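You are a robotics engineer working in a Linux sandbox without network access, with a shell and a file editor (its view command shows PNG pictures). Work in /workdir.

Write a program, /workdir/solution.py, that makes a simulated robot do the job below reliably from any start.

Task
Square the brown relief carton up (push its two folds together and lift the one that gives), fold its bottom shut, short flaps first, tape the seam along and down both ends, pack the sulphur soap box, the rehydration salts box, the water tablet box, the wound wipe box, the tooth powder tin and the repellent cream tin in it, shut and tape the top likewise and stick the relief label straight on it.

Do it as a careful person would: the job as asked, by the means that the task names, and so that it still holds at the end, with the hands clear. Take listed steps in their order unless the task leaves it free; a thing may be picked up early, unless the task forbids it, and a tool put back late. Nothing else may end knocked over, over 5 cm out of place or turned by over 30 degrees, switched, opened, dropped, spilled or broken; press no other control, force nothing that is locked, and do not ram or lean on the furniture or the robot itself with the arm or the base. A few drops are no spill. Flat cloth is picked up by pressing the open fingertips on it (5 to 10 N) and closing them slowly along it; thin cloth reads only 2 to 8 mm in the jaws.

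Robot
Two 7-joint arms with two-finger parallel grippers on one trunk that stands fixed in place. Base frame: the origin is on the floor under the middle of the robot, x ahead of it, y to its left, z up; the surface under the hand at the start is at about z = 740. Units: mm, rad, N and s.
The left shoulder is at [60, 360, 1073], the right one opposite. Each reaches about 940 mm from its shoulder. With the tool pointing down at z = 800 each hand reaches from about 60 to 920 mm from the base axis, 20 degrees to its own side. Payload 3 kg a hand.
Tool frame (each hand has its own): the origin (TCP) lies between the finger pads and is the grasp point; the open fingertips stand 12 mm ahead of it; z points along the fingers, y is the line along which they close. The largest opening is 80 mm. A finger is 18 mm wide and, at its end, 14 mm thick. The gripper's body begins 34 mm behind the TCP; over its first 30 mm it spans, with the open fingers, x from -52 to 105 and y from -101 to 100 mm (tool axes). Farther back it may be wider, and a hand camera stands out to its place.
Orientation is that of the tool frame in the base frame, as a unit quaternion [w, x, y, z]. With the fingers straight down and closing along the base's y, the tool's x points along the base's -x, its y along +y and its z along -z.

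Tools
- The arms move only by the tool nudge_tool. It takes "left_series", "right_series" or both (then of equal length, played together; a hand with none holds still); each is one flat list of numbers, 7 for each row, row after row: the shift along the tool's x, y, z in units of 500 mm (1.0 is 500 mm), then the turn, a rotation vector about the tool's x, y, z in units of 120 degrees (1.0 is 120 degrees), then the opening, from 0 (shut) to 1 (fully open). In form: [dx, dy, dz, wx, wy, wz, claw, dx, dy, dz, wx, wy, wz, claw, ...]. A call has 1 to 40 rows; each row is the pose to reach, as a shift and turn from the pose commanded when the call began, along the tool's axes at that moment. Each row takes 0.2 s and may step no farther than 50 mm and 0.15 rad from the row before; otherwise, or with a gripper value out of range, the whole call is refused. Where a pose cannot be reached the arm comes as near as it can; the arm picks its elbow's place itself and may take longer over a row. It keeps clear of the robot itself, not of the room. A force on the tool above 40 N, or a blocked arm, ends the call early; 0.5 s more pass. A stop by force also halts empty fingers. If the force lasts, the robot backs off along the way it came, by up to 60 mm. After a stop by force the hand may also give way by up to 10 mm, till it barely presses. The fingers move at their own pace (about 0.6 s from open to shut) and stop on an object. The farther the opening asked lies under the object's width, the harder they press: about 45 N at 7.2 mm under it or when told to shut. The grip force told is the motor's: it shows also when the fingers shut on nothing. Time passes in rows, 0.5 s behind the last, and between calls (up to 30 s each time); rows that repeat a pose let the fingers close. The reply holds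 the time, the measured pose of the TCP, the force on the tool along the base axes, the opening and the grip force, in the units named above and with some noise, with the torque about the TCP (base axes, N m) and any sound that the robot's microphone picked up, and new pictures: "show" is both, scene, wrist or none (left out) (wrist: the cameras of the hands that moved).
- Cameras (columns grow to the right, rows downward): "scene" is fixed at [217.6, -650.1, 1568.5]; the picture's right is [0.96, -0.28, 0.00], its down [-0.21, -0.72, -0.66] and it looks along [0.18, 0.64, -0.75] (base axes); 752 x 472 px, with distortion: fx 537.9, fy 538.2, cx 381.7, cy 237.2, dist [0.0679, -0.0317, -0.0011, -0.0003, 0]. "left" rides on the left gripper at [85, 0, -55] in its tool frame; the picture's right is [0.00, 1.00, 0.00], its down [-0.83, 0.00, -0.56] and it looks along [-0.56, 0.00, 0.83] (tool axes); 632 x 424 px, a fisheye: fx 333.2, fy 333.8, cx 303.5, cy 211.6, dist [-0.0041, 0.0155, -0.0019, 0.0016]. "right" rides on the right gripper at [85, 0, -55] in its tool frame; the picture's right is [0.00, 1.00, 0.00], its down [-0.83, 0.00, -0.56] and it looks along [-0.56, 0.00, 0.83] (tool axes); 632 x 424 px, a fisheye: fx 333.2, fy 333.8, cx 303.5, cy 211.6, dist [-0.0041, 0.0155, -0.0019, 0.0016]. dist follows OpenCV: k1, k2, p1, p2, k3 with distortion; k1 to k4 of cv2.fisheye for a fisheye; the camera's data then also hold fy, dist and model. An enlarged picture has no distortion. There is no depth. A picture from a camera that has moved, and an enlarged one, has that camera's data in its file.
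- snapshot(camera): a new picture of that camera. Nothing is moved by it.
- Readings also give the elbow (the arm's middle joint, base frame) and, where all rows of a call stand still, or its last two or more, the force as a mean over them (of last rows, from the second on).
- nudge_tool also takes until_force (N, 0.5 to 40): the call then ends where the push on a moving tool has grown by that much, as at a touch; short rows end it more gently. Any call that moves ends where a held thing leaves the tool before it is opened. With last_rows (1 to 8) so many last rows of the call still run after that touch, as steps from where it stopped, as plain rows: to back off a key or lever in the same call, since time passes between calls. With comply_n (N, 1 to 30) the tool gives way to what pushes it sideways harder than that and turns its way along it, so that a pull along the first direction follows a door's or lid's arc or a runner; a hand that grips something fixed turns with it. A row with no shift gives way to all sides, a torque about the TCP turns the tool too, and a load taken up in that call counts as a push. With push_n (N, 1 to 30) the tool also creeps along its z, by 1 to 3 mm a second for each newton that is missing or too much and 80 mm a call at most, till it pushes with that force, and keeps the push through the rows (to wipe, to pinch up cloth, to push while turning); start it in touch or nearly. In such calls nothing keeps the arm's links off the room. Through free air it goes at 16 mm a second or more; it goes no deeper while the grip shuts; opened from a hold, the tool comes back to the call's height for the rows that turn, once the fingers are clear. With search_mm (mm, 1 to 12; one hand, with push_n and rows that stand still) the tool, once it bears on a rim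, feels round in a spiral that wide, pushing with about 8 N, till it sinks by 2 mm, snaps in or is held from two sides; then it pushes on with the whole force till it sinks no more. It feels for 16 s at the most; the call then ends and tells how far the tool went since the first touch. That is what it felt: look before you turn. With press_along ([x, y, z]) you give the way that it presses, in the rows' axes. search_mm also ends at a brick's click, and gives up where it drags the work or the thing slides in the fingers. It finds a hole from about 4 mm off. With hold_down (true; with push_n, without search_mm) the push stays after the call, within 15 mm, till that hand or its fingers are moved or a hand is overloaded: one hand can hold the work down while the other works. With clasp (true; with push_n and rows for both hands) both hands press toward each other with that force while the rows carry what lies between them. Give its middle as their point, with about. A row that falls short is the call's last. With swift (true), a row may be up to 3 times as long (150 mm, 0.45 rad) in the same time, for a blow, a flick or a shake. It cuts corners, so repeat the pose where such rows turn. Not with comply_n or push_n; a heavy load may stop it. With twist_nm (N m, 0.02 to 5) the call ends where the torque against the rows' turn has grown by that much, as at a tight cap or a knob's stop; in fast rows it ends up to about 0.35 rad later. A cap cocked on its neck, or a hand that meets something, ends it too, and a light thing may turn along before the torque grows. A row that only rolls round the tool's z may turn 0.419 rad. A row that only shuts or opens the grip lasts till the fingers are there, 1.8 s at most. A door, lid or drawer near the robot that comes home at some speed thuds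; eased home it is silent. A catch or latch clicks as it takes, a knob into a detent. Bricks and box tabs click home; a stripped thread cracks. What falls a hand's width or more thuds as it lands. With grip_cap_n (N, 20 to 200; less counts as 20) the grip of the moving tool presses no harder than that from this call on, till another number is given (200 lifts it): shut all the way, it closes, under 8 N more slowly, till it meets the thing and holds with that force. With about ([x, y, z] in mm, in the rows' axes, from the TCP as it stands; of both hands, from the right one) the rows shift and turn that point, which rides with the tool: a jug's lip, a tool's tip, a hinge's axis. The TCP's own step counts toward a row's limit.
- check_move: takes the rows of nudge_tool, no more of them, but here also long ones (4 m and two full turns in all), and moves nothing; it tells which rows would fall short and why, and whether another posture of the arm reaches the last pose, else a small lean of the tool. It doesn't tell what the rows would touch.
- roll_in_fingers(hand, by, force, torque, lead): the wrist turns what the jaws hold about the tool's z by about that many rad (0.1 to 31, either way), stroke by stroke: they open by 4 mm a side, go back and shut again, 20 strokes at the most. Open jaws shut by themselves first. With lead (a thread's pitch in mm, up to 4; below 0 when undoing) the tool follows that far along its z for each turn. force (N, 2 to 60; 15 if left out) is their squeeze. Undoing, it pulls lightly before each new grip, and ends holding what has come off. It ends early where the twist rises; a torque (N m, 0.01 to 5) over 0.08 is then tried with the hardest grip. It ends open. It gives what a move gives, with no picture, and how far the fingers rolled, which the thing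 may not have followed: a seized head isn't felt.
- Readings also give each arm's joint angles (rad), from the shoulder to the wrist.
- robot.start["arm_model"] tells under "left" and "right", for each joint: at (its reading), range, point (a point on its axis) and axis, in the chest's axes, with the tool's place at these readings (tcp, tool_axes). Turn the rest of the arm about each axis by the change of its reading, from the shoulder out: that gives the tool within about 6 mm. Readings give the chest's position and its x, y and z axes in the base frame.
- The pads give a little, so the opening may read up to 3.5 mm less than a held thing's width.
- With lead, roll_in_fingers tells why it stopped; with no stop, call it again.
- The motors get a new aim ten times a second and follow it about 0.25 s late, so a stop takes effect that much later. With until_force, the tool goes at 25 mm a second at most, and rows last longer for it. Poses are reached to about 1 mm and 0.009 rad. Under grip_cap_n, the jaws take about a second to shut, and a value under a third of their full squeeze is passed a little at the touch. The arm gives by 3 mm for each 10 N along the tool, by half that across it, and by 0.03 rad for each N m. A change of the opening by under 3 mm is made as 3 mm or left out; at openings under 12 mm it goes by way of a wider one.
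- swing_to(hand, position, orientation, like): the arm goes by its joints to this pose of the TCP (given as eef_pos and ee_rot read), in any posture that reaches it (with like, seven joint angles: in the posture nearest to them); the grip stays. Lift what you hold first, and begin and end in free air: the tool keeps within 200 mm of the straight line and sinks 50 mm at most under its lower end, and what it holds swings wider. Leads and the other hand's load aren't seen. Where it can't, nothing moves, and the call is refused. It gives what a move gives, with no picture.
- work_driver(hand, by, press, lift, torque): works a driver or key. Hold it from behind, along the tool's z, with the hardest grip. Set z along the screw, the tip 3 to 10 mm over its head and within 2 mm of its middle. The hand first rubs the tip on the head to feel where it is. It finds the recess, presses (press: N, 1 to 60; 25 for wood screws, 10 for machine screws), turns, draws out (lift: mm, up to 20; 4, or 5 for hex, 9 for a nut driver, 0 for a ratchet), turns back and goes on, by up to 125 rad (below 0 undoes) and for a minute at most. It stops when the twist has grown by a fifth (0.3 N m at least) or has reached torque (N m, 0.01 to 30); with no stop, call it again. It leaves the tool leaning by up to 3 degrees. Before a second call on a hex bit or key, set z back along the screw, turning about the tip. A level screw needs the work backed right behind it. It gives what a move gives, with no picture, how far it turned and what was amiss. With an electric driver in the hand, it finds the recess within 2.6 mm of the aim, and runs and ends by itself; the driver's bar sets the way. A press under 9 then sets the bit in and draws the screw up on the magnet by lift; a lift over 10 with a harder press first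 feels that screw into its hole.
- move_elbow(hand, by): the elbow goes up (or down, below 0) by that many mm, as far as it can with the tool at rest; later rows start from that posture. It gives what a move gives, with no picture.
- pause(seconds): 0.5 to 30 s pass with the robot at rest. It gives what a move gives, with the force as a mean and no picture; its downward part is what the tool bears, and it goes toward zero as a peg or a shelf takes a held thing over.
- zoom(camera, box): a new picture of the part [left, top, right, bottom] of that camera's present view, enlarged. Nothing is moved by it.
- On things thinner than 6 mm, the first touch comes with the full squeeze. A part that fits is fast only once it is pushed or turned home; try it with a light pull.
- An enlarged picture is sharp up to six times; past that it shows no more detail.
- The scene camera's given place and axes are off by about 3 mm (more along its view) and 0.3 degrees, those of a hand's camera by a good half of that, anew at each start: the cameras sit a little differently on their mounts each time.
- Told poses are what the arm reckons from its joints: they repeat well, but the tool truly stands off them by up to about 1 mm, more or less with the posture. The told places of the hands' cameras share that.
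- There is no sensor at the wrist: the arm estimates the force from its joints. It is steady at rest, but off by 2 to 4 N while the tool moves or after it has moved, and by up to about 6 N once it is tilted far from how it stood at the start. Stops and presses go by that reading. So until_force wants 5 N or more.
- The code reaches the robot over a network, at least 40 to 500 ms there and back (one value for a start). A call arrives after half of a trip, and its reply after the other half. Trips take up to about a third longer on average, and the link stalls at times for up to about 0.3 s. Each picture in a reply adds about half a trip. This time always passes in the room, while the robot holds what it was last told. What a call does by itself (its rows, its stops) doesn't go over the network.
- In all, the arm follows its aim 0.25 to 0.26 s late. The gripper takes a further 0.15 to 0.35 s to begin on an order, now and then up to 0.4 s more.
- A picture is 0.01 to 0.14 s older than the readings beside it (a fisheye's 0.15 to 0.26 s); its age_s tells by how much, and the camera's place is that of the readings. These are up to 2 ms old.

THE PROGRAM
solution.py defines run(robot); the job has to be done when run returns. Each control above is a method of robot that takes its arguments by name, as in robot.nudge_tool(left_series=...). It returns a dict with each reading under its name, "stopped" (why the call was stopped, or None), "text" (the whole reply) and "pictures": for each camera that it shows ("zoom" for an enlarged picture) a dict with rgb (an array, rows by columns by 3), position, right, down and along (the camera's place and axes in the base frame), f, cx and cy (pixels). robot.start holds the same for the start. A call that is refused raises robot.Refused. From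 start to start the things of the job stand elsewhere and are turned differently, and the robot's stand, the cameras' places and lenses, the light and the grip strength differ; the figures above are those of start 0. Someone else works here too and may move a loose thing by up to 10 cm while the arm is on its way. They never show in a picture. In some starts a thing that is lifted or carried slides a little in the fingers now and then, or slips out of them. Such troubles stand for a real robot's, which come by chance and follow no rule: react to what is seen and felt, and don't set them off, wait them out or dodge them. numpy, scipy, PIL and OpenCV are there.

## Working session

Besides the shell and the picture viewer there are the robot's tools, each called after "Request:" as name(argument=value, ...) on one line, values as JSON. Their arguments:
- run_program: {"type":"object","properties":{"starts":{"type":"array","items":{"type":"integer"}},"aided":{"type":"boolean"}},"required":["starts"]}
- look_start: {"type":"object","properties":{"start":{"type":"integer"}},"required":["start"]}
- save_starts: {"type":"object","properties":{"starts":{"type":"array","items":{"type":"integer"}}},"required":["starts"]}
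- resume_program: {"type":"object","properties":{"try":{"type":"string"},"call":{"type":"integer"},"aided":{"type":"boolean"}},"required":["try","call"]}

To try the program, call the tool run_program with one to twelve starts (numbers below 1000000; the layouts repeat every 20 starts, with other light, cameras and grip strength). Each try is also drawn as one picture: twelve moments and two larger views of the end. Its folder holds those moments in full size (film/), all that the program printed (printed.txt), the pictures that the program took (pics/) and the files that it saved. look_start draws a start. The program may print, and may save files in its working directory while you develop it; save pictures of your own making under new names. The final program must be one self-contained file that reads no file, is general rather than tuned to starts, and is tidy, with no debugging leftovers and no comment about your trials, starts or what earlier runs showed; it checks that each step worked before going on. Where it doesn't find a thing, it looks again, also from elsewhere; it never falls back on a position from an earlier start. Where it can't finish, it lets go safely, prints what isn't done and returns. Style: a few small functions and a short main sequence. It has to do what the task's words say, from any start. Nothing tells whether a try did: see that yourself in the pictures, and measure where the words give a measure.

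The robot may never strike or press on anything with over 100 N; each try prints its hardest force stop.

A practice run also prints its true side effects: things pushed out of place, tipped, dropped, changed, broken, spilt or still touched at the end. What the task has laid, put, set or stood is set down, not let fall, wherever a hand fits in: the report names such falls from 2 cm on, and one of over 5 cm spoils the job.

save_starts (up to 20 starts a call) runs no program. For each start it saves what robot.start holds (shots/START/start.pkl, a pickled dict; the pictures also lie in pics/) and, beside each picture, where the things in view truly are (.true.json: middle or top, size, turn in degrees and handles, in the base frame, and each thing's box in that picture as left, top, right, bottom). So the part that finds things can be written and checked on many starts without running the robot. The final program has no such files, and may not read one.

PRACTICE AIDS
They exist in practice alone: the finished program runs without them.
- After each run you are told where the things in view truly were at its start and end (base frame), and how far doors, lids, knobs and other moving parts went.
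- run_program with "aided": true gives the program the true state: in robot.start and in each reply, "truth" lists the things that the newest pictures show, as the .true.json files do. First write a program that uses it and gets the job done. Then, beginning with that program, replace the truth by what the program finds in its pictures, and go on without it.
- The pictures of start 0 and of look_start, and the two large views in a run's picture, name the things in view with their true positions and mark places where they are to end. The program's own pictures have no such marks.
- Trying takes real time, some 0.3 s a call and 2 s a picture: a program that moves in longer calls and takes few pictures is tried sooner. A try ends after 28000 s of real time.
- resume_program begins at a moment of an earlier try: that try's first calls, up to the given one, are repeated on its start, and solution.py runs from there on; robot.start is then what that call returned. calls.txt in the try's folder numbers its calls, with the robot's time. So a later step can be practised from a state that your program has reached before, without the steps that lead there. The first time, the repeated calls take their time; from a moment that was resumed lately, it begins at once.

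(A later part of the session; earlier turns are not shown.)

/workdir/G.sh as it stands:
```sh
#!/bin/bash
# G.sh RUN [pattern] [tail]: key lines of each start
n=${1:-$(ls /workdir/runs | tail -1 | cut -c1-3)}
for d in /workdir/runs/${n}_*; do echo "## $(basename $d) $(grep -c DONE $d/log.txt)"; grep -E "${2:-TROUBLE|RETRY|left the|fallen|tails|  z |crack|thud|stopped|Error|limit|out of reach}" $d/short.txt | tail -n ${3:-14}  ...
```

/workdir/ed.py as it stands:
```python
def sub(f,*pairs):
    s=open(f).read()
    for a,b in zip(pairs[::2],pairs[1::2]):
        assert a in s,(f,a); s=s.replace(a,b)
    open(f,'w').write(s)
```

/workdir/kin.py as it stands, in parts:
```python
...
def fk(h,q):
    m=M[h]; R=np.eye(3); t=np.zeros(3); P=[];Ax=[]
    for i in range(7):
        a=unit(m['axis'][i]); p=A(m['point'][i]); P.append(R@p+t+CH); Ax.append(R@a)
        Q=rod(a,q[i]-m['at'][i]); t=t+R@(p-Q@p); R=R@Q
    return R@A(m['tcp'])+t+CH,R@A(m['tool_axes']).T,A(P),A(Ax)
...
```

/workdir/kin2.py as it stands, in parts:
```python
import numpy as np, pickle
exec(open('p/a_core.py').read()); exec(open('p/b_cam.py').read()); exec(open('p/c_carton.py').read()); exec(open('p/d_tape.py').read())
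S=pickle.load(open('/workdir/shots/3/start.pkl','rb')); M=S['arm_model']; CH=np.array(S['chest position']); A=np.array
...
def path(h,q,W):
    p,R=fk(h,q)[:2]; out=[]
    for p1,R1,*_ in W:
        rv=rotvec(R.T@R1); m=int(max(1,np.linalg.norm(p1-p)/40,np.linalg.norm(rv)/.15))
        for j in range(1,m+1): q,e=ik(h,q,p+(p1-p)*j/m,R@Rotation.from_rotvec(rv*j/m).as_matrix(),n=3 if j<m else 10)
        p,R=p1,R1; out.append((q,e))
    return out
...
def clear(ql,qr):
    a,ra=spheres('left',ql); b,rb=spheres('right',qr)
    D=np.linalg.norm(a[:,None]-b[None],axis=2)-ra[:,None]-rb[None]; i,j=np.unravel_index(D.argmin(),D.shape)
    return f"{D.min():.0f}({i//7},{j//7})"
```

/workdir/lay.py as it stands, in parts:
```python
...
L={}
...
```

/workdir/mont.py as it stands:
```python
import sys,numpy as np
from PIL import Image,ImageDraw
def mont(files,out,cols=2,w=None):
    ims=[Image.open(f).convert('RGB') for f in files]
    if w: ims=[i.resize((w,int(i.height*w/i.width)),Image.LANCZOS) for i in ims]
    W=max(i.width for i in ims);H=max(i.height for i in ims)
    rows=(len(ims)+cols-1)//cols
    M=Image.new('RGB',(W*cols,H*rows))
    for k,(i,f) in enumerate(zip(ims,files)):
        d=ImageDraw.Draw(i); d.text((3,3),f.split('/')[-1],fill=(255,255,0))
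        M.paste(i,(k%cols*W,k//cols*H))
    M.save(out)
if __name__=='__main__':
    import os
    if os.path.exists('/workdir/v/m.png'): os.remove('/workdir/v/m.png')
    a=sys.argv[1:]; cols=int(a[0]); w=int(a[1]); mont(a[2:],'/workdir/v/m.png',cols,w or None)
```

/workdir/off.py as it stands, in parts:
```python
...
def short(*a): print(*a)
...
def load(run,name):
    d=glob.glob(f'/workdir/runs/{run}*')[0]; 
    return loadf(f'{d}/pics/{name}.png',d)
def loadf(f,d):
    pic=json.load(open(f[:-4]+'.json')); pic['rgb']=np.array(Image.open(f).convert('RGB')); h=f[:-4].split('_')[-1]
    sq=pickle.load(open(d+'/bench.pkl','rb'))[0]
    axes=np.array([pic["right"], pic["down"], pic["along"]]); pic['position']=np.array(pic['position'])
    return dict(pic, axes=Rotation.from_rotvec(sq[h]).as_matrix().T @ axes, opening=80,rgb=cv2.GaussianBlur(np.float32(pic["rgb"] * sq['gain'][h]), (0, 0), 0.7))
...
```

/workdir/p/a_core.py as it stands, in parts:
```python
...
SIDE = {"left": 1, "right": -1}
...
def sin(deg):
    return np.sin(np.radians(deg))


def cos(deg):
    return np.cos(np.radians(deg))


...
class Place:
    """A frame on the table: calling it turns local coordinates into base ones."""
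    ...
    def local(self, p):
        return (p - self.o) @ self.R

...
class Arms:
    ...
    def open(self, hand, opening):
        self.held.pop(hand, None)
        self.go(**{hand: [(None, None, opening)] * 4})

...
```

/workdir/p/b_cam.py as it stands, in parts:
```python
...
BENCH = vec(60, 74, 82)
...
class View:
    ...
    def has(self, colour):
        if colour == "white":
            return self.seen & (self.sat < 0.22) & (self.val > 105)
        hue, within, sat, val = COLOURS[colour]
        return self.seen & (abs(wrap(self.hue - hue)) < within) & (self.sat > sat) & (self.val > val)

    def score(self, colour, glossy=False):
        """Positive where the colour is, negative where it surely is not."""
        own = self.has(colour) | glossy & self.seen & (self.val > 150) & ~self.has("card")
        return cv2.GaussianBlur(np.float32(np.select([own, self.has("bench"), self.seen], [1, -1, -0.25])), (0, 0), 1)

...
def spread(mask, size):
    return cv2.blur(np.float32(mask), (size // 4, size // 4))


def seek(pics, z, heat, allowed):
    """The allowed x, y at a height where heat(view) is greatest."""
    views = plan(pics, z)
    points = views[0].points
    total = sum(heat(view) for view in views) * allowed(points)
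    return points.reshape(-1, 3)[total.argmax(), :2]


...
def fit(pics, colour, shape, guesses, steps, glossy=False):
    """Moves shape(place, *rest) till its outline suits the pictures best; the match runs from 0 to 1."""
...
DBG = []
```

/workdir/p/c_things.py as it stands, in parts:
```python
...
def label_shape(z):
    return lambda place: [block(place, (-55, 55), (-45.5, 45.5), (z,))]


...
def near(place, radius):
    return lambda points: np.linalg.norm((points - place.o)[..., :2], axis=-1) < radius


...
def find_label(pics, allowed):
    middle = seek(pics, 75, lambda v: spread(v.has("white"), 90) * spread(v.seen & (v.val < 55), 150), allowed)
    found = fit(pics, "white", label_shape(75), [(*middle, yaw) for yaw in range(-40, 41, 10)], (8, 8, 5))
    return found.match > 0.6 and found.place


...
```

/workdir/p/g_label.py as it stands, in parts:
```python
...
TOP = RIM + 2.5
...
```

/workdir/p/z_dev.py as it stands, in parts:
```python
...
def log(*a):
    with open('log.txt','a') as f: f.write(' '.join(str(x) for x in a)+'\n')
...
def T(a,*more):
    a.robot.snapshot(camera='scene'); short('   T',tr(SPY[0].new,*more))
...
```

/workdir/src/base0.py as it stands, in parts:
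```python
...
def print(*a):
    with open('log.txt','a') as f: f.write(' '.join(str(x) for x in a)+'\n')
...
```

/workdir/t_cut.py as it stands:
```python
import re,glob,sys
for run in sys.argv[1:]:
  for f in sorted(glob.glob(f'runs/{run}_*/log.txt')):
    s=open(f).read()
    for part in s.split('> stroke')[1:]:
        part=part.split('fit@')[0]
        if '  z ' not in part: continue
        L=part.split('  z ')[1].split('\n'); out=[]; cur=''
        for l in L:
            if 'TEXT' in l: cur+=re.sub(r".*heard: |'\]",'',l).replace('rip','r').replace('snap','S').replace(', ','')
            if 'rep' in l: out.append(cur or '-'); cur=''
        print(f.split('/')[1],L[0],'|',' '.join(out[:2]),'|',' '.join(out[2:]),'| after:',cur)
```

Request:
run_program(starts=[13,15,17,18,19,14], aided=true)

```text
start 13: the program ran to its end; ended at 1032 s after 374 calls; force stops 0; side effects: none; picture: runs/125_start13/film.png
truly, at the start (base frame, mm): brown relief carton middle [499.0, -118.0, 742.0], turned -80.0 degrees; sulphur soap box middle [387.0, 60.0, 754.0], turned -27.0 degrees; brown relief carton inside top [460.0, -125.0, 838.0], turned -80.0 degrees; rehydration salts box middle [722.0, 307.0, 756.0], turned 33.0 degrees; water tablet box middle [386.0, 143.0, 752.0], turned -10.0 degrees; wound wipe box middle [536.0, 74.0, 755.0], turned -112.0 degrees; tooth powder tin middle [534.0, 289.0, 757.0], turned 113.0 degrees; repellent cream tin middle [521.0, 176.0, 754.0], turned 162.0 degrees; relief label middle [628.0, 98.0, 815.0], turned -81.0 degrees; brown relief carton back wall middle [531.0, -305.0, 752.0], turned to 178.0 degrees (shut 90.0, open 0.0); brown relief carton right wall middle [533.0, -320.0, 745.0],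 turned to 2.0 degrees (shut 90.0, open 0.0); brown relief carton back top flap middle [623.0, -290.0, 752.0], turned to 0.0 degrees (shut 90.0, open 0.0); brown relief carton back bottom flap middle [438.0, -321.0, 752.0], turned to 0.0 degrees (shut 90.0, open 0.0); brown relief carton right top flap middle [622.0, -305.0, 745.0], turned to -0.0 degrees (shut 90.0, open 0.0); brown relief carton right bottom flap middle [445.0, -335.0, 745.0], turned to -0.0 degrees (shut 90.0, open 0.0); label feeder middle [656.0, 103.0, 777.0], turned -81.0 degrees
truly, at the end (base frame, mm): brown relief carton middle [531.0, -145.0, 787.0], turned -22.0 degrees; relief label middle [523.0, -197.0, 835.0], turned -113.0 degrees; brown relief carton back top flap middle [480.0, -281.0, 833.0], turned to 89.9 degrees (shut 90.0, open 0.0); brown relief carton left top flap middle [438.0, -211.0, 829.0], turned to 89.9 degrees (shut 90.0, open 0.0); brown relief carton front top flap middle [513.0, -190.0, 833.0], turned to 90.2 degrees (shut 90.0, open 0.0); brown relief carton right top flap middle [555.0, -261.0, 829.0], turned to 89.9 degrees (shut 90.0, open 0.0)
truly, parts that move: brown relief carton back wall turns from 90 (shut) to 0 (open) degrees: 178 at the start, 45 to 178 on the way, 91.2 at the end; brown relief carton right wall turns from 90 (shut) to 0 (open) degrees: 2 at the start, 2 to 135 on the way, 88.8 at the end; brown relief carton back top flap turns from 90 (shut) to 0 (open) degrees: 0 at the start, -97.1 to 90.3 on the way, 89.9 at the end; brown relief carton back bottom flap turns from 90 (shut) to 0 (open) degrees: 0 at the start, 0 to 90.3 on the way, 90 at the end; brown relief carton right top flap turns from 90 (shut) to 0 (open) degrees: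 -0 at the start, -0.7 to 102.9 on the way, 89.9 at the end; brown relief carton right bottom flap turns from 90 (shut) to 0 (open) degrees: -0 at the start, -0 to 145.8 on the way, 89.8 at the end; brown relief carton left wall turns from 90 (shut) to 0 (open) degrees: 2 at the start, 2 to 135 on the way, 88.8 at the end; brown relief carton left bottom flap turns from 90 (shut) to 0 (open) degrees: 0 at the start, 0 to 146.7 on the way, 89.8 at the end

start 15: the program ran to its end; ended at 1030 s after 394 calls; force stops 0; side effects: none; picture: runs/125_start15/film.png
truly, at the start (base frame, mm): brown relief carton middle [530.0, -264.0, 742.0], turned -79.0 degrees; sulphur soap box middle [396.0, -105.0, 754.0], turned -109.0 degrees; brown relief carton inside top [491.0, -271.0, 838.0], turned -79.0 degrees; rehydration salts box middle [766.0, 114.0, 756.0], turned 64.0 degrees; water tablet box middle [514.0, 139.0, 752.0], turned -55.0 degrees; wound wipe box middle [490.0, -62.0, 755.0], turned -99.0 degrees; tooth powder tin middle [489.0, 224.0, 757.0], turned -6.0 degrees; repellent cream tin middle [605.0, 232.0, 754.0], turned 2.0 degrees; relief label middle [626.0, -37.0, 815.0], turned -90.0 degrees; brown relief carton left bottom flap middle [438.0, -266.0, 749.0], turned to 0.0 degrees (shut 90.0, open 0.0); brown relief carton front bottom flap middle [437.0, -281.0, 742.0], turned to 0.0 degrees (shut 90.0, open 0.0); brown relief carton left wall middle [527.0, -249.0, 749.0], turned to 2.0 degrees (shut 90.0, open 0.0); brown relief carton back bottom flap middle [472.0, -468.0, 752.0], turned to 0.0 degrees (shut 90.0, open 0.0); brown relief carton back wall middle [565.0, -451.0, 752.0], turned to 178.0 degrees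 (shut 90.0, open 0.0); brown relief carton right bottom flap middle [479.0, -482.0, 745.0], turned to -0.0 degrees (shut 90.0, open 0.0); brown relief carton left top flap middle [615.0, -233.0, 749.0], turned to 0.0 degrees (shut 90.0, open 0.0)
truly, at the end (base frame, mm): brown relief carton middle [521.0, -184.0, 787.0], turned -25.0 degrees; relief label middle [502.0, -231.0, 835.0], turned -115.0 degrees; brown relief carton left top flap middle [422.0, -246.0, 829.0], turned to 89.9 degrees (shut 90.0, open 0.0); brown relief carton back top flap middle [458.0, -316.0, 833.0], turned to 89.9 degrees (shut 90.0, open 0.0); brown relief carton front top flap middle [501.0, -228.0, 833.0], turned to 90.1 degrees (shut 90.0, open 0.0); brown relief carton right top flap middle [538.0, -298.0, 829.0], turned to 89.9 degrees (shut 90.0, open 0.0)
truly, parts that move: brown relief carton left bottom flap turns from 90 (shut) to 0 (open) degrees: 0 at the start, 0 to 146.6 on the way, 89.8 at the end; brown relief carton front bottom flap turns from 90 (shut) to 0 (open) degrees: 0 at the start, -0.1 to 90.3 on the way, 90 at the end; brown relief carton left wall turns from 90 (shut) to 0 (open) degrees: 2 at the start, 2 to 135 on the way, 90.6 at the end; brown relief carton back bottom flap turns from 90 (shut) to 0 (open) degrees: 0 at the start, 0 to 90.2 on the way, 90 at the end; brown relief carton back wall turns from 90 (shut) to 0 (open) degrees: 178 at the start, 45 to 178 on the way, 89.4 at the end; brown relief carton right bottom flap turns from 90 (shut) to 0 (open) degrees: -0 at the start, -0 to 146 on the way, 89.8 at the end; brown relief carton left top flap turns from 90 (shut) to 0 (open) degrees: 0 at the start, 0 to 96.8 on the way,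 89.9 at the end; brown relief carton back top flap turns from 90 (shut) to 0 (open) degrees: 0 at the start, -98.5 to 90.2 on the way, 89.9 at the end

start 17: the program ran to its end; ended at 1037 s after 399 calls; force stops 0; side effects: none; picture: runs/125_start17/film.png
truly, at the start (base frame, mm): brown relief carton middle [387.0, -175.0, 742.0], turned -90.0 degrees; sulphur soap box middle [297.0, 211.0, 754.0], turned -5.0 degrees; brown relief carton inside top [347.0, -175.0, 838.0], turned -90.0 degrees; rehydration salts box middle [501.0, 220.0, 756.0], turned -17.0 degrees; water tablet box middle [307.0, 50.0, 752.0], turned -115.0 degrees; wound wipe box middle [411.0, 142.0, 755.0], turned 71.0 degrees; tooth powder tin middle [292.0, 140.0, 757.0], turned -169.0 degrees; repellent cream tin middle [548.0, 134.0, 754.0], turned -90.0 degrees; relief label middle [516.0, 16.0, 815.0], turned -90.0 degrees; brown relief carton left top flap middle [477.0, -160.0, 749.0], turned to 0.0 degrees (shut 90.0, open 0.0); brown relief carton front top flap middle [481.0, -175.0, 742.0], turned to 0.0 degrees (shut 90.0, open 0.0); carton leaflet middle [757.0, -280.0, 873.0], turned -90.0 degrees; brown relief carton left wall middle [387.0, -160.0, 749.0], turned to 2.0 degrees (shut 90.0, open 0.0); brown relief carton back top flap middle [480.0, -365.0, 752.0], turned to 0.0 degrees (shut 90.0, open 0.0); label feeder middle [544.0, 16.0, 777.0], turned -90.0 degrees; brown relief carton right top flap middle [476.0, -380.0, 745.0], turned to -0.0 degrees (shut 90.0, open 0.0)
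truly, at the end (base frame, mm): brown relief carton middle [494.0, -192.0, 787.0], turned -24.0 degrees; relief label middle [475.0, -238.0, 835.0], turned -114.0 degrees; brown relief carton left top flap middle [395.0, -255.0, 829.0], turned to 89.9 degrees (shut 90.0, open 0.0); brown relief carton back top flap middle [432.0, -324.0, 833.0], turned to 89.9 degrees (shut 90.0, open 0.0); brown relief carton front top flap middle [475.0, -236.0, 833.0], turned to 90.2 degrees (shut 90.0, open 0.0); brown relief carton right top flap middle [512.0, -305.0, 829.0], turned to 89.9 degrees (shut 90.0, open 0.0)
truly, parts that move: brown relief carton left top flap turns from 90 (shut) to 0 (open) degrees: 0 at the start, 0 to 101.4 on the way, 89.9 at the end; brown relief carton front top flap turns from 90 (shut) to 0 (open) degrees: 0 at the start, -99.8 to 90.6 on the way, 90.2 at the end; brown relief carton left wall turns from 90 (shut) to 0 (open) degrees: 2 at the start, 2 to 135 on the way, 91 at the end; brown relief carton back top flap turns from 90 (shut) to 0 (open) degrees: 0 at the start, -98.5 to 90.3 on the way, 89.9 at the end; brown relief carton right top flap turns from 90 (shut) to 0 (open) degrees: -0 at the start, -0 to 101.8 on the way, 89.9 at the end; brown relief carton back wall turns from 90 (shut) to 0 (open) degrees: 178 at the start, 45 to 178 on the way, 89 at the end; brown relief carton right wall turns from 90 (shut) to 0 (open) degrees: 2 at the start, 2 to 135 on the way, 91 at the end; brown relief carton back bottom flap turns from 90 (shut) to 0 (open) degrees: 0 at the start, 0 to 90.3 on the way, 90 at the end

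start 18: the program ran to its end; ended at 1020 s after 397 calls; force stops 0; side effects: none; picture: runs/125_start18/film.png
truly, at the start (base frame, mm): brown relief carton middle [528.0, -201.0, 742.0], turned -65.0 degrees; sulphur soap box middle [488.0, 115.0, 754.0], turned 52.0 degrees; brown relief carton inside top [492.0, -217.0, 838.0], turned -65.0 degrees; rehydration salts box middle [755.0, 233.0, 756.0], turned 175.0 degrees; water tablet box middle [507.0, 254.0, 752.0], turned 73.0 degrees; wound wipe box middle [603.0, 31.0, 755.0], turned -162.0 degrees; tooth powder tin middle [610.0, 198.0, 757.0], turned -156.0 degrees; repellent cream tin middle [790.0, 125.0, 754.0], turned 9.0 degrees; relief label middle [716.0, 16.0, 815.0], turned -90.0 degrees; brown relief carton back wall middle [606.0, -373.0, 752.0], turned to 178.0 degrees (shut 90.0, open 0.0); brown relief carton back top flap middle [692.0, -334.0, 752.0], turned to 0.0 degrees (shut 90.0, open 0.0); brown relief carton back bottom flap middle [521.0, -412.0, 752.0], turned to 0.0 degrees (shut 90.0, open 0.0); brown relief carton right bottom flap middle [531.0, -424.0, 745.0], turned to -0.0 degrees (shut 90.0, open 0.0); brown relief carton left wall middle [521.0, -187.0, 749.0], turned to 2.0 degrees (shut 90.0, open 0.0); brown relief carton front top flap middle [613.0, -162.0, 742.0], turned to 0.0 degrees (shut 90.0, open 0.0); brown relief carton left top flap middle [603.0, -149.0, 749.0], turned to 0.0 degrees (shut 90.0, open 0.0)
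truly, at the end (base frame, mm): brown relief carton middle [584.0, -126.0, 787.0], turned -24.0 degrees; relief label middle [566.0, -174.0, 835.0], turned -115.0 degrees; brown relief carton left top flap middle [485.0, -188.0, 829.0], turned to 89.9 degrees (shut 90.0, open 0.0); brown relief carton back top flap middle [523.0, -258.0, 833.0], turned to 89.9 degrees (shut 90.0, open 0.0); brown relief carton front top flap middle [564.0, -170.0, 833.0], turned to 90.2 degrees (shut 90.0, open 0.0); brown relief carton right top flap middle [602.0, -240.0, 829.0], turned to 89.9 degrees (shut 90.0, open 0.0)
truly, parts that move: brown relief carton back wall turns from 90 (shut) to 0 (open) degrees: 178 at the start, 45 to 178 on the way, 89.6 at the end; brown relief carton back top flap turns from 90 (shut) to 0 (open) degrees: 0 at the start, -98.6 to 90.2 on the way, 89.9 at the end; brown relief carton back bottom flap turns from 90 (shut) to 0 (open) degrees: 0 at the start, 0 to 90.2 on the way, 90 at the end; brown relief carton right bottom flap turns from 90 (shut) to 0 (open) degrees: -0 at the start, -0 to 146.5 on the way, 89.8 at the end; brown relief carton left wall turns from 90 (shut) to 0 (open) degrees: 2 at the start, 2 to 135 on the way, 90.4 at the end; brown relief carton front top flap turns from 90 (shut) to 0 (open) degrees: 0 at the start, -98.8 to 90.8 on the way, 90.2 at the end; brown relief carton left top flap turns from 90 (shut) to 0 (open) degrees: 0 at the start, 0 to 104.2 on the way, 89.9 at the end; brown relief carton right wall turns from 90 (shut) to 0 (open) degrees: 2 at the start, 2 to 91.7 on the way, 90.4 at the end

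start 19: the program ran to its end; ended at 1126 s after 504 calls; force stops 0; side effects: none; picture: runs/125_start19/film.png
truly, at the start (base frame, mm): brown relief carton middle [601.0, -200.0, 742.0], turned -100.0 degrees; sulphur soap box middle [514.0, -3.0, 754.0], turned -74.0 degrees; brown relief carton inside top [562.0, -193.0, 838.0], turned -100.0 degrees; rehydration salts box middle [614.0, -23.0, 756.0], turned -97.0 degrees; water tablet box middle [674.0, 210.0, 752.0], turned 104.0 degrees; wound wipe box middle [609.0, 98.0, 755.0], turned -24.0 degrees; tooth powder tin middle [481.0, 86.0, 757.0], turned -2.0 degrees; repellent cream tin middle [803.0, 138.0, 754.0], turned 15.0 degrees; relief label middle [744.0, 12.0, 815.0], turned -100.0 degrees; brown relief carton back bottom flap middle [474.0, -370.0, 752.0], turned to 0.0 degrees (shut 90.0, open 0.0); brown relief carton right bottom flap middle [475.0, -385.0, 745.0], turned to -0.0 degrees (shut 90.0, open 0.0); brown relief carton back wall middle [566.0, -387.0, 752.0], turned to 178.0 degrees (shut 90.0, open 0.0); brown relief carton front bottom flap middle [508.0, -183.0, 742.0], turned to 0.0 degrees (shut 90.0, open 0.0); brown relief carton left bottom flap middle [515.0, -169.0, 749.0], turned to 0.0 degrees (shut 90.0, open 0.0); brown relief carton left wall middle [603.0, -185.0, 749.0], turned to 2.0 degrees (shut 90.0, open 0.0); brown relief carton back top flap middle [659.0, -404.0, 752.0], turned to 0.0 degrees (shut 90.0, open 0.0)
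truly, at the end (base frame, mm): brown relief carton middle [577.0, -115.0, 787.0], turned -23.0 degrees; relief label middle [557.0, -163.0, 835.0], turned -112.0 degrees; brown relief carton back top flap middle [520.0, -249.0, 833.0], turned to 89.9 degrees (shut 90.0, open 0.0); brown relief carton left top flap middle [480.0, -180.0, 829.0], turned to 89.9 degrees (shut 90.0, open 0.0); brown relief carton front top flap middle [558.0, -160.0, 833.0], turned to 90.2 degrees (shut 90.0, open 0.0); brown relief carton right top flap middle [598.0, -229.0, 829.0], turned to 89.9 degrees (shut 90.0, open 0.0)
truly, parts that move: brown relief carton back bottom flap turns from 90 (shut) to 0 (open) degrees: 0 at the start, 0 to 90.3 on the way, 90 at the end; brown relief carton right bottom flap turns from 90 (shut) to 0 (open) degrees: -0 at the start, -0 to 146.5 on the way, 89.8 at the end; brown relief carton back wall turns from 90 (shut) to 0 (open) degrees: 178 at the start, 45 to 178 on the way, 89.8 at the end; brown relief carton front bottom flap turns from 90 (shut) to 0 (open) degrees: 0 at the start, -0.3 to 90.2 on the way, 90 at the end; brown relief carton left bottom flap turns from 90 (shut) to 0 (open) degrees: 0 at the start, 0 to 146.7 on the way, 89.8 at the end; brown relief carton left wall turns from 90 (shut) to 0 (open) degrees: 2 at the start, 2 to 135 on the way, 90.2 at the end; brown relief carton back top flap turns from 90 (shut) to 0 (open) degrees: 0 at the start, -99.6 to 90.2 on the way, 89.9 at the end; brown relief carton left top flap turns from 90 (shut) to 0 (open) degrees: 0 at the start, 0 to 103.4 on the way, 89.9 at the end
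Trying again: a thing was nowhere to be seen

start 14: the program ran to its end; ended at 1120 s after 379 calls; force stops 0; side effects: none; picture: runs/125_start14/film.png
truly, at the start (base frame, mm): brown relief carton middle [543.0, -70.0, 742.0], turned -82.0 degrees; sulphur soap box middle [427.0, 424.0, 754.0], turned 177.0 degrees; brown relief carton inside top [504.0, -76.0, 838.0], turned -82.0 degrees; rehydration salts box middle [501.0, 317.0, 756.0], turned -134.0 degrees; water tablet box middle [416.0, 283.0, 752.0], turned -94.0 degrees; wound wipe box middle [517.0, 197.0, 755.0], turned -154.0 degrees; tooth powder tin middle [652.0, 412.0, 757.0], turned -103.0 degrees; repellent cream tin middle [611.0, 332.0, 754.0], turned 160.0 degrees; relief label middle [634.0, 172.0, 815.0], turned -75.0 degrees; brown relief carton back wall middle [570.0, -258.0, 752.0], turned to 178.0 degrees (shut 90.0, open 0.0); brown relief carton left wall middle [541.0, -55.0, 749.0], turned to 2.0 degrees (shut 90.0, open 0.0); brown relief carton back top flap middle [663.0, -245.0, 752.0], turned to 0.0 degrees (shut 90.0, open 0.0); brown relief carton right wall middle [573.0, -273.0, 745.0], turned to 2.0 degrees (shut 90.0, open 0.0); brown relief carton left top flap middle [630.0, -42.0, 749.0], turned to 0.0 degrees (shut 90.0, open 0.0); brown relief carton front top flap middle [636.0, -57.0, 742.0], turned to 0.0 degrees (shut 90.0, open 0.0); brown relief carton back bottom flap middle [478.0, -271.0, 752.0], turned to 0.0 degrees (shut 90.0, open 0.0)
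truly, at the end (base frame, mm): brown relief carton middle [532.0, -13.0, 787.0], turned -23.0 degrees; relief label middle [521.0, -64.0, 835.0], turned -113.0 degrees; brown relief carton left top flap middle [434.0, -77.0, 829.0], turned to 89.9 degrees (shut 90.0, open 0.0); brown relief carton back top flap middle [474.0, -147.0, 833.0], turned to 89.9 degrees (shut 90.0, open 0.0); brown relief carton front top flap middle [513.0, -58.0, 833.0], turned to 90.2 degrees (shut 90.0, open 0.0); brown relief carton right top flap middle [552.0, -127.0, 829.0], turned to 89.9 degrees (shut 90.0, open 0.0)
truly, parts that move: brown relief carton back wall turns from 90 (shut) to 0 (open) degrees: 178 at the start, 45 to 178 on the way, 89.8 at the end; brown relief carton left wall turns from 90 (shut) to 0 (open) degrees: 2 at the start, 2 to 135 on the way, 90.2 at the end; brown relief carton back top flap turns from 90 (shut) to 0 (open) degrees: 0 at the start, -99.6 to 90.2 on the way, 89.9 at the end; brown relief carton right wall turns from 90 (shut) to 0 (open) degrees: 2 at the start, 2 to 135 on the way, 90.2 at the end; brown relief carton left top flap turns from 90 (shut) to 0 (open) degrees: 0 at the start, 0 to 100.6 on the way, 89.9 at the end; brown relief carton front top flap turns from 90 (shut) to 0 (open) degrees: 0 at the start, -99.2 to 90.7 on the way, 90.2 at the end; brown relief carton back bottom flap turns from 90 (shut) to 0 (open) degrees: 0 at the start, 0 to 90.2 on the way, 90 at the end; brown relief carton right bottom flap turns from 90 (shut) to 0 (open) degrees: -0 at the start, -0 to 146.4 on the way, 89.8 at the end
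```

```bash
cd /workdir; ./G.sh 125 "TROUBLE|RETRY|REFUSED|left the|fallen|tails|crack|thud|stopped|Error|limit|out of reach|leant|feeder|relief label" 22 | cut -c1-170; python3 t_cut.py 125
```

```text
## 125_start13 1
  fit@8 relief label (628,101,9.1)  0.76 | [628,98,815] y-81 t0
  tails,centre [64, 65, 1.1, -0.4]
  tails,centre [66, 24, 1.1, -0.4]
  fit@347 relief label (627,100,9.3)  0.71 | [628,98,815] y-81 t0
  feeder 0.0 1.0 20.713404
  fit@374 relief label (523,-193,-22.2)  0.85 | [523,-197,835] y-113 t0
## 125_start14 1
  fit@8 relief label (634,171,15.1)  0.79 | [634,172,815] y-75 t0
  tails,centre [62, 64, -1.1, 0.3]
  tails,centre [50, 54, -0.4, 0.3]
  fit@346 relief label (634,172,15.3)  0.71 | [634,172,815] y-75 t0
  feeder 0.0 1.0 27.449055
   372 TEXT ['left hand out of reach, approached as far as the arm can: row 11 (row 11: joint 5, 6 at its end (1 is at the shoulder); short by 22.0 mm and 0.122 rad)']
  fit@379 relief label (520,-63,-22.7)  0.88 | [521,-64,835] y-113 t0
## 125_start15 1
  fit@12 relief label (627,-38,0.3)  0.86 | [626,-37,815] y-90 t0
  tails,centre [63, 62, -0.4, 0.3]
  tails,centre [61, 90, 1.1, 0.3]
  fit@364 relief label (627,-37,0.5)  0.76 | [626,-37,815] y-90 t0
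  feeder 0.0 1.0 21.34685
  fit@394 relief label (502,-230,-25.1)  0.92 | [502,-231,835] y-115 t0
## 125_start17 1
  fit@8 relief label (515,17,-0.0)  0.79 | [516,16,815] y-90 t0
  tails,centre [60, 60, -0.4, 0.3]
   149 TEXT ['the right forearm leant on something, up to 7 N']
   150 TEXT ['the right forearm leant on something, up to 6 N']
  tails,centre [90, 90, 0.3, -0.4]
  fit@372 relief label (516,17,0.0)  0.71 | [516,16,815] y-90 t0
  feeder 0.0 1.0 25.61606
  fit@399 relief label (474,-238,-24.0)  0.85 | [475,-238,835] y-114 t0
## 125_start18 1
  fit@8 relief label (715,16,-0.1)  0.74 | [716,16,815] y-90 t0
  tails,centre [64, 60, 0.3, -0.4]
   275 TEXT ['left hand out of reach, approached as far as the arm can: row 2 (row 2: the arm is stretched; short by 37.0 mm and 0.0 rad)']
  tails,centre [19, 90, 1.1, -0.4]
  fit@366 relief label (723,16,0.9)  0.57 | [716,16,815] y-90 t0
  fit@370 relief label (716,15,0.1)  0.61 | [716,16,815] y-90 t0
  feeder 0.0 1.0 20.302353
  fit@397 relief label (566,-173,-23.8)  0.90 | [566,-174,835] y-115 t0
## 125_start19 1
  fit@8 relief label (746,10,-10.4)  0.41 | [744,12,815] y-100 t0
  fit@12 relief label (745,13,-9.6)  0.77 | [744,12,815] y-100 t0
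23[40] l[515,-2,893] F[0,-2,1] w0.0 q[0.6,0.3,0.0,2.1,-0.0,0.7,-0.6] in row 4 (left hand): the held thing left the tool; the commanded pose is now the measured one
78[123] r[576,-608,800] F[-1,0,0] w0.0 q[-0.3,0.5,-0.1,2.2,0.9,0.3,-1.5] in row 3 (right hand): the held thing left the tool; the commanded pose is now the measured one
  fallen@94 [645, -569, 12, 26, 1, -1] 11470 | [611,-585,769] y12 t0
  tails,centre [66, 62, -1.1, 0.3]
276[641] l[474,180,901] F[0,-2,0] q[0.4,0.0,0.0,2.6,-0.0,0.6,0.4] in row 4 (left hand): the held thing left the tool; the commanded pose is now the measured one
  tails,centre [23, 34, 0.3, -0.4]
  fit@453 relief label (754,11,-8.3)  0.44 | [744,12,815] y-100 t0
  fit@457 relief label (746,10,-10.4)  0.11 | [744,12,815] y-100 t0
  fit@461 relief label (745,13,-9.2)  0.60 | [744,12,815] y-100 t0
RETRY 461 a thing was nowhere to be seen ['stick_label:1408', 'take_label:1375', 'search:608']
  fit@469 relief label (770,10,-5.5)  0.31 | [744,12,815] y-100 t0
  fit@473 relief label (762,11,2.6)  0.02 | [744,12,815] y-100 t0
  fit@477 relief label (745,12,-9.7)  0.65 | [744,12,815] y-100 t0
  feeder 0.0 1.0 19.601765
  fit@504 relief label (557,-163,-22.5)  0.73 | [557,-163,835] y-112 t0
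125_start13 1.5 7.1 36.5 | - rr | - - - S | after: 
125_start13 -1.7 7.3 35.8 | r r | Sr Sr - S | after: 
125_start14 3.5 11.4 22.5 | - rr | - - - S | after: 
125_start14 1.3 11.4 22.6 | - rr | Sr - Sr S | after: 
125_start15 1.0 6.1 42.9 | r r | - - - S | after: 
125_start15 -1.1 6.1 43.3 | r r | - - - S | after: 
125_start17 0.5 8.9 28.8 | r r | - - - S | after: 
125_start17 -0.1 9.0 28.9 | r rSr | - - - S | after: 
125_start18 0.0 7.0 37.1 | r r | - - - S | after: 
125_start18 0.0 7.0 37.1 | r r | - - - S | after: 
125_start19 3.5 11.9 22.1 | r r | - - - S | after: 
125_start19 1.8 11.8 21.8 | - rrSr | - - - S | after: 
```

```bash
cd /workdir && python3 mont.py 4 320 runs/125_start19/fit_{008,453,457,461,469,473,477,504}_label.jpg; sed -n '/>> turn the carton upright/,/>> open/p' runs/125_start17/log.txt | cut -c1-200; grep -l "leant" runs/1[01]*/log.txt runs/12*/log.txt
```

```text
>> turn the carton upright @142
143[405]S l[306,-132,1084] F[2,1,2] q[0.8,-0.2,0.2,2.5,2.3,0.7,0.6] 
144[410]S r[552,-432,1090] F[0,0,-2] q[0.0,0.7,-0.6,1.4,1.0,2.6,-2.6] 
145[412] l[328,-165,851] F[2,2,3] q[0.8,0.5,0.2,2.3,2.5,1.1,0.1] r[529,-398,857] F[2,2,0] q[0.0,1.0,-0.5,1.5,1.0,2.3,-3.0] 
146[414] l[345,-191,850] F[-9,15,7] q[0.8,0.5,0.2,2.2,2.5,1.0,0.1] r[512,-374,857] F[11,-12,-1] q[0.1,1.0,-0.5,1.6,1.0,2.3,-3.0] 
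147[420] l[346,-190,926] F[-9,13,4] q[0.8,0.3,0.2,2.3,2.5,0.9,0.3] r[512,-374,935] F[10,-11,-4] q[0.4,1.0,-0.9,1.7,1.1,2.5,-1.1] 
148[424] l[345,-194,852] F[-9,12,-1] q[0.9,0.5,0.2,2.1,2.5,0.4,0.3] r[512,-374,860] F[11,-10,-2] q[0.4,1.3,-1.0,1.6,1.2,2.6,-0.0] 
149[427] l[346,-196,809] F[-8,11,14] q[1.0,0.6,0.1,2.0,2.6,0.5,0.2] r[513,-376,812] F[11,-14,5] q[0.4,1.4,-1.0,1.5,1.3,2.6,-0.0] 
   149 TEXT ['the right forearm leant on something, up to 7 N']
150[428] l[333,-177,806] F[2,-1,0] q[0.9,0.6,0.1,2.1,2.6,0.5,0.2] r[524,-390,811] F[0,4,-2] q[0.3,1.4,-1.0,1.4,1.3,2.6,0.0] 
   150 TEXT ['the right forearm leant on something, up to 6 N']
151[431] l[304,-136,1084] F[2,-1,0] q[0.9,-0.2,0.3,2.4,1.8,0.2,1.3] r[550,-431,1090] F[1,2,-1] q[0.3,1.0,-1.1,1.4,1.2,2.9,0.3] 
152[435]S r[452,-506,1227] F[0,-1,-2] q[0.3,-0.5,-0.6,2.1,-0.0,1.5,-1.8] 
153[438]S l[324,-98,1227] F[-1,-1,-2] q[0.7,-0.3,0.3,2.0,0.1,1.1,0.0] 
154[440] l[323,-98,1226] F[0,0,-1] q[0.7,-0.3,0.3,2.0,0.1,1.1,0.0] r[453,-506,1227] F[0,1,-1] q[0.3,-0.5,-0.6,2.1,-0.0,1.5,-1.8] 
155[441] l[323,-98,1226] F[0,0,-1] q[0.7,-0.3,0.3,2.0,0.1,1.1,0.0] r[453,-506,1227] F[0,0,-1] q[0.3,-0.5,-0.6,2.1,-0.0,1.5,-1.8] 
  fit@155 carton (452,-284,33.5) [2, 2, 1, 3, 0] 0.98 | C[401,-200,787] y33 t90 I[454,-281,748]
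>> open its top @155
runs/107_start4/log.txt
runs/112_start12/log.txt
runs/112_start8/log.txt
runs/113_start17/log.txt
runs/124_start12/log.txt
runs/125_start17/log.txt
```

View /workdir/v/m.png

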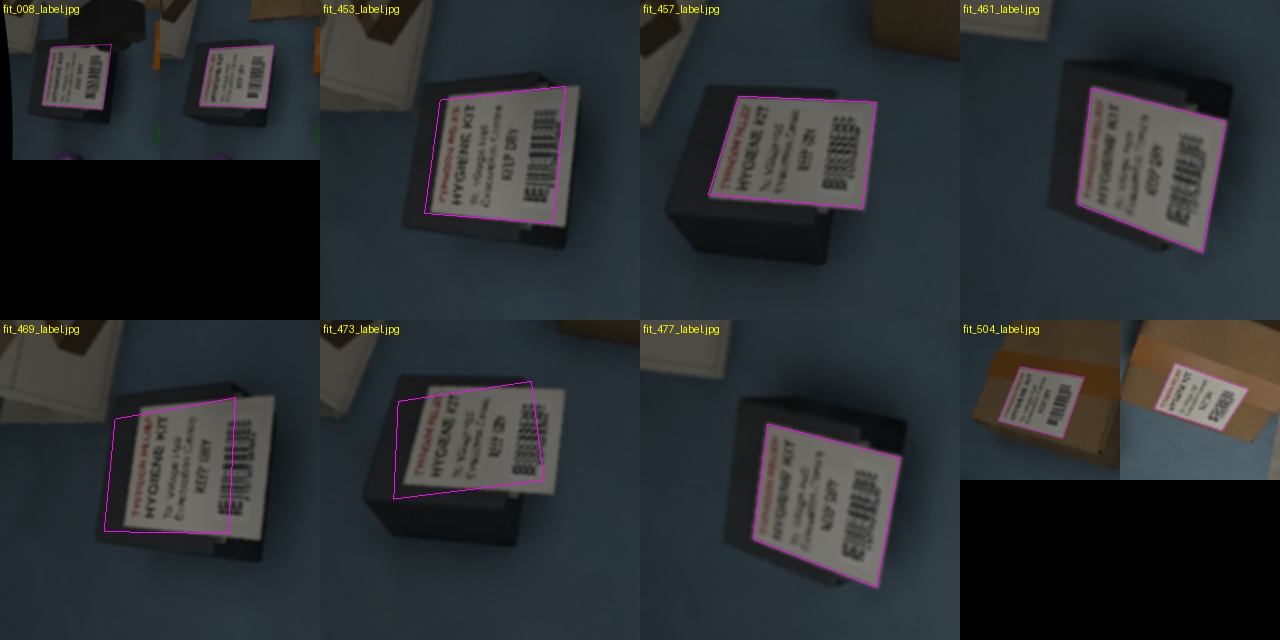

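```bash
cd /workdir && cat > e2.py <<'EOF'
from ed import sub
sub('p/b_cam.py',
'''            return self.seen & (self.sat < 0.22) & (self.val > 105)
''','''            return self.seen & (self.sat < 0.22) & (self.val > 1.3 * self.light())
''',
'''    def score(self, colour, glossy=False):''','''    def light(self):
        """The brightness of the bench nearby."""
        bench, size = np.float32(self.has("bench")), (int(250 * self.scale),) * 2
        return (cv2.blur(self.val * bench, size) + 1) / (cv2.blur(bench, size) + 1 / BENCH[2])

    def score(self, colour, glossy=False):''')
EOF
python3 e2.py; cat > t_lab.py <<'EOF'
from off import *
import re
res=[]
for d in sorted(glob.glob('runs/11[23]_*')+glob.glob('runs/125_*')):
    if not os.path.exists(d+'/bench.pkl'): continue
    out=d[5:]
    for l in open(d+'/short.txt'):
        m=re.match(r'\s+fit@(\d+) relief label \((-?\d+),(-?\d+),(-?[\d.]+)\)  (\d\.\d\d) \| \[(-?\d+),(-?\d+),(\d+)\] y(-?\d+)',l)
        if not m: continue
        n=int(m[1]); T=Place(int(m[6]),int(m[7]),int(m[9])+90)
        if m[8]=='815':
            pics=[loadf(f'{d}/pics/{k:03d}_left.png',d) for k in ((6,8) if n==8 else (n,))]
            DBG.clear(); find_label(pics,near(T,220)); v,s,sol=DBG.pop()
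            middle = seek(pics, 75, lambda v: spread(v.has("white"), 90) * spread(v.seen & (v.val < 55), 150), near(T,220))
            f = fit(pics, "white", label_shape(75), [(*middle, yaw) for yaw in range(-40, 41, 10)], (8, 8, 5))
        else:
            pics=[loadf(f'{d}/pics/{n:03d}_{h}.png',d) for h in SIDE]
            f=fit(pics,"white",label_shape(TOP),[(*T.o[:2]+5,T.yaw+3)],(10,10,6))
        e=T.local(f.place.o)
        out+=f' | {m[5]}>{f.match:.2f} {e[0]:.0f},{e[1]:.0f},{f.place.yaw-T.yaw:.0f}'
    print(out)
EOF
python3 t_lab.py
```

```text
Traceback (most recent call last):
  File "/workdir/t_lab.py", line 12, in <module>
    pics=[loadf(f'{d}/pics/{k:03d}_left.png',d) for k in ((6,8) if n==8 else (n,))]
          ~~~~~^^^^^^^^^^^^^^^^^^^^^^^^^^^^^^^^
  File "/workdir/off.py", line 10, in loadf
    pic=json.load(open(f[:-4]+'.json')); pic['rgb']=np.array(Image.open(f).convert('RGB')); h=f[:-4].split('_')[-1]
                  ~~~~^^^^^^^^^^^^^^^^
FileNotFoundError: [Errno 2] No such file or directory: 'runs/112_start10/pics/006_left.json'
```

```bash
cd /workdir && cat lay.py | head -20; cat > t_leaf.py <<'EOF'
import re,glob,sys,json
import numpy as np, kin
from lay import L
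def leaflet(s,d):
    t=L[s].get('carton leaflet') or json.load(open(d+'/truth.json')).get('carton leaflet')
    return t and (np.array(t['centre']),t['yaw']+90)
def dist(p,lf):
    c,yaw=lf; a=np.radians(yaw); v=p-c; x=v[0]*np.cos(a)+v[1]*np.sin(a); y=-v[0]*np.sin(a)+v[1]*np.cos(a); z=p[2]-740
    A=np.array([-96.5,0]);B=np.array([0,265]); q=np.array([x,z]); t=np.clip((q-A)@(B-A)/((B-A)@(B-A)),0,1); e=np.linalg.norm(q-A-t*(B-A))
    if (q-A)@[265,-96.5]>0 and z<265: e=0
    return np.hypot(e,max(0,abs(y)-210))
def caps(h,q,p):
    c,R,P,Ax=kin.fk(h,q); sh=p-c; w=P[4]+sh; z=R[:,2]
    w=P[5]+sh; j=p-207*z
    out={'fore':[(P[3]+sh+(w-P[3]-sh)*t,55) for t in np.linspace(.3,1,6)],'wrist':[(j-z*k,48) for k in(-100,-50,0,40)],
         'hand':[(p+R@[0,y,-65],31) for y in(-70,0,70)]+[(p+R@[85,0,-55],25),(p,12)]}
    return out
for run in sys.argv[1:]:
  for d in sorted(glob.glob(f'runs/{run}_*')):
    s=int(d.split('start')[1])%20
    try: lf=leaflet(s,d)
    except Exception: lf=None
    if not lf: print(d,'no leaflet'); continue
    best={}; step=''
    for l in open(d+'/log.txt'):
        if l.startswith('>>'): step=l[3:].split('@')[0]
        for m in re.finditer(r' ([lr])\[(-?\d+),(-?\d+),(-?\d+)\] F\[[^\]]*\](?: w[\d.]+)? q(\[[^\]]*\])',l):
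            h={'l':'left','r':'right'}[m[1]]; p=np.array([int(m[k]) for k in (2,3,4)],float)
            for k,v in caps(h,np.array(eval(m[5])),p).items():
                e=min(dist(c,lf)-r for c,r in v); key=(step,h[0])
                if e<best.get(key,(99,))[0]: best[key]=(round(e),k,l.split('[')[0])
    print(d[5:],lf[0][:2],lf[1],[(k[0][:16],k[1],*v) for k,v in best.items() if v[0]<35])
EOF
python3 t_leaf.py 112 125
```

```text
import json,glob,pickle,numpy as np
L={}
for s in range(20):
    d={}
    fs=glob.glob(f'shots/{s}/pics/*.true.json')+glob.glob(f'runs/007_start{s}/pics/*.true.json')
    for f in fs:
        for t in json.load(open(f))['things']: d.setdefault(t['name'],t)
    for f in glob.glob(f'runs/0*_start{s}/truth.json'): d.update(json.load(open(f)))
    L[s]=d
if __name__=='__main__':
  for s,d in L.items():
    f=lambda n:(f"{d[n]['centre'][0]:4.0f},{d[n]['centre'][1]:4.0f},{d[n]['yaw']:4.0f}" if n in d else '      -       ')
    g=lambda n:(f"{d[n]['centre'][0]:4.0f},{d[n]['centre'][1]:4.0f}" if n in d else '    -    ')
    print(f'{s:2d} C',f('brown relief carton'),'G',f('red tape gun'),'F',f('label feeder'),'L',f('carton leaflet'),'|',' '.join(g(n) for n in('sulphur soap box','rehydration salts box','water tablet box','wound wipe box','tooth powder tin','repellent cream tin')))
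runs/112_start10 no leaflet
112_start11 [ 757. -230.] 0.0 [('turn the carton ', 'r', 15, 'hand', '146'), ('tape the top ', 'r', 2, 'wrist', '321')]
112_start12 [ 772. -321.] -11.0 [('turn the carton ', 'r', -36, 'wrist', '149'), ('tape the top ', 'r', -2, 'wrist', '312')]
112_start3 [ 757. -180.] 0.0 [('turn the carton ', 'r', 17, 'hand', '150'), ('tape the top ', 'r', 6, 'wrist', '311'), ('turn the carton ', 'l', 27, 'hand', '341')]
runs/112_start5 no leaflet
runs/112_start6 no leaflet
112_start7 [ 757. -180.] 0.0 [('turn the carton ', 'r', 11, 'hand', '154'), ('tape the top ', 'r', 8, 'wrist', '322'), ('turn the carton ', 'l', 21, 'hand', '351'), ('stick the label ', 'r', 27, 'hand', '373')]
112_start8 [ 757. -330.] 0.0 [('turn the carton ', 'r', 3, 'wrist', '151'), ('tape the top ', 'r', 13, 'wrist', '317')]
runs/125_start13 no leaflet
runs/125_start14 no leaflet
runs/125_start15 no leaflet
125_start17 [ 757. -280.] 0.0 [('turn the carton ', 'r', 29, 'wrist', '149'), ('tape the top ', 'r', -11, 'wrist', '327')]
runs/125_start18 no leaflet
runs/125_start19 no leaflet
```

```bash
cd /workdir && ls runs/112_start10/pics | head -12 | tr '\n' ' '; grep -B1 "leant" runs/107_start4/log.txt runs/112_start12/log.txt runs/112_start8/log.txt runs/124_start12/log.txt | cut -c1-240; python3 - <<'EOF'
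import kin, numpy as np
for q,p in (([0.4,1.4,-1.0,1.5,1.3,2.6,-0.0],[513,-376,812]),):
    c,R,P,Ax=kin.fk('right',np.array(q)); print(c.round(),p); print(P.round())
EOF
cat runs/125_start17/truth.json | python3 -c "
import json,sys
for k,v in json.load(sys.stdin).items():
    if 'carton ' not in k or 'leaf' in k: print(k,{a:b for a,b in v.items() if a in('centre','size','yaw')})"
```

```text
000_left.json 000_left.png 000_right.json 000_right.png 000_scene.json 000_scene.png 004_left.json 004_left.png 004_right.json 004_right.png 008_left.json 008_left.png runs/107_start4/log.txt-200[471] r[513,-468,887] F[1,1,0] q[-1.8,-1.3,1.7,2.2,0.7,1.2,1.8] in row 4 (right hand): the arm was blocked (forearm on something outside); the commanded pose is now the measured one
runs/107_start4/log.txt:   200 TEXT ['the right forearm leant on something, up to 50 N']
--
runs/112_start12/log.txt-149[410] l[368,-174,810] F[-10,12,14] q[0.9,0.6,0.1,2.1,2.5,0.5,0.2] r[535,-353,812] F[14,-15,1] q[0.4,1.3,-0.9,1.5,1.3,2.5,0.1] 
runs/112_start12/log.txt:   149 TEXT ['the right forearm leant on something, up to 12 N']
--
runs/112_start8/log.txt-151[429] l[334,-206,809] F[-9,11,13] q[1.0,0.6,0.1,2.0,2.7,0.4,0.2] r[503,-385,813] F[11,-16,10] q[0.4,1.4,-1.0,1.5,1.2,2.6,-0.1] 
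runs/112_start8/log.txt:   151 TEXT ['the right forearm leant on something, up to 6 N']
runs/112_start8/log.txt-152[430] l[321,-188,807] F[1,-2,1] q[0.9,0.6,0.2,2.1,2.6,0.5,0.2] r[514,-399,812] F[0,1,4] q[0.3,1.4,-1.0,1.5,1.3,2.6,-0.1] 
runs/112_start8/log.txt:   152 TEXT ['the right forearm leant on something, up to 9 N']
--
runs/124_start12/log.txt-150[405] l[368,-176,809] F[-8,13,13] r[534,-357,812] F[12,-15,1] 
runs/124_start12/log.txt:   150 TEXT ['the right forearm leant on something, up to 13 N']
runs/124_start12/log.txt-151[406] l[355,-157,806] F[-1,0,0] r[545,-371,812] F[-1,2,0] 
runs/124_start12/log.txt:   151 TEXT ['the right forearm leant on something, up to 7 N']
[ 516. -367.  813.] [513, -376, 812]
[[  60. -360. 1073.]
 [  60. -360. 1073.]
 [ 347. -239. 1127.]
 [ 381. -300. 1083.]
 [ 636. -537.  900.]
 [ 636. -537.  900.]
 [ 573. -449.  813.]]
brown relief carton {'centre': [387.0, -175.0, 742.0], 'size': [220.0, 91.0, 4.0], 'yaw': -90.0}
sulphur soap box {'centre': [297.0, 211.0, 754.0], 'size': [78.0, 48.0, 28.0], 'yaw': -5.0}
rehydration salts box {'centre': [501.0, 220.0, 756.0], 'size': [72.0, 48.0, 32.0], 'yaw': -17.0}
water tablet box {'centre': [307.0, 50.0, 752.0], 'size': [70.0, 42.0, 24.0], 'yaw': -115.0}
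wound wipe box {'centre': [411.0, 142.0, 755.0], 'size': [66.0, 50.0, 30.0], 'yaw': 71.0}
tooth powder tin {'centre': [292.0, 140.0, 757.0], 'size': [46.0, 46.0, 34.0], 'yaw': -169.0}
repellent cream tin {'centre': [548.0, 134.0, 754.0], 'size': [50.0, 50.0, 28.0], 'yaw': -90.0}
relief label {'centre': [516.0, 16.0, 815.0], 'size': [91.0, 110.0, 0.0], 'yaw': -90.0}
carton leaflet {'centre': [757.0, -280.0, 873.0], 'size': [420.0, 193.0, 265.0], 'yaw': -90.0}
label feeder {'centre': [544.0, 16.0, 777.0], 'size': [120.0, 118.0, 75.0], 'yaw': -90.0}
red tape gun {'centre': [427.0, -601.0, 769.0], 'size': [307.0, 125.0, 58.0], 'yaw': 2.0}
```

```bash
cd /workdir && cat > t_mov.py <<'EOF'
import glob,json,sys,re,os
import numpy as np
for run in sys.argv[1:]:
  for d in sorted(glob.glob(f'runs/{run}_*')):
    last={}; out=[]
    for f in sorted(glob.glob(d+'/pics/*.true.json')):
        n=os.path.basename(f).split('_')[0]
        for t in json.load(open(f))['things']:
            if t['name'] in('carton leaflet','label feeder'):
                v=np.array(t['centre']+[t['yaw']]); k=t['name']
                if k in last and abs(v-last[k][0]).max()>1: out.append(f"{k[-7:]} {last[k][1]}..{n} {(v-last[k][0]).astype(int).tolist()}")
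                last[k]=v,n
    print(d[5:],{k[-7:]:v[1] for k,v in last.items()},out)
EOF
python3 t_mov.py 112 113 125; sed -i 's/((6,8) if n==8/((4,8) if n==8/' t_lab.py; python3 t_lab.py
```

```text
112_start10 {} []
112_start11 {} []
112_start12 {} []
112_start3 {} []
112_start5 {} []
112_start6 {} []
112_start7 {} []
112_start8 {} []
113_start13 {} []
113_start14 {} []
113_start15 {} []
113_start16 {} []
113_start17 {} []
113_start18 {} []
113_start19 {} []
125_start13 {} []
125_start14 {} []
125_start15 {} []
125_start17 {} []
125_start18 {} []
125_start19 {} []Traceback (most recent call last):
  File "/workdir/t_lab.py", line 12, in <module>
    pics=[loadf(f'{d}/pics/{k:03d}_left.png',d) for k in ((4,8) if n==8 else (n,))]
          ~~~~~^^^^^^^^^^^^^^^^^^^^^^^^^^^^^^^^
  File "/workdir/off.py", line 10, in loadf
    pic=json.load(open(f[:-4]+'.json')); pic['rgb']=np.array(Image.open(f).convert('RGB')); h=f[:-4].split('_')[-1]
                  ~~~~^^^^^^^^^^^^^^^^
FileNotFoundError: [Errno 2] No such file or directory: 'runs/112_start10/pics/371_left.json'
```

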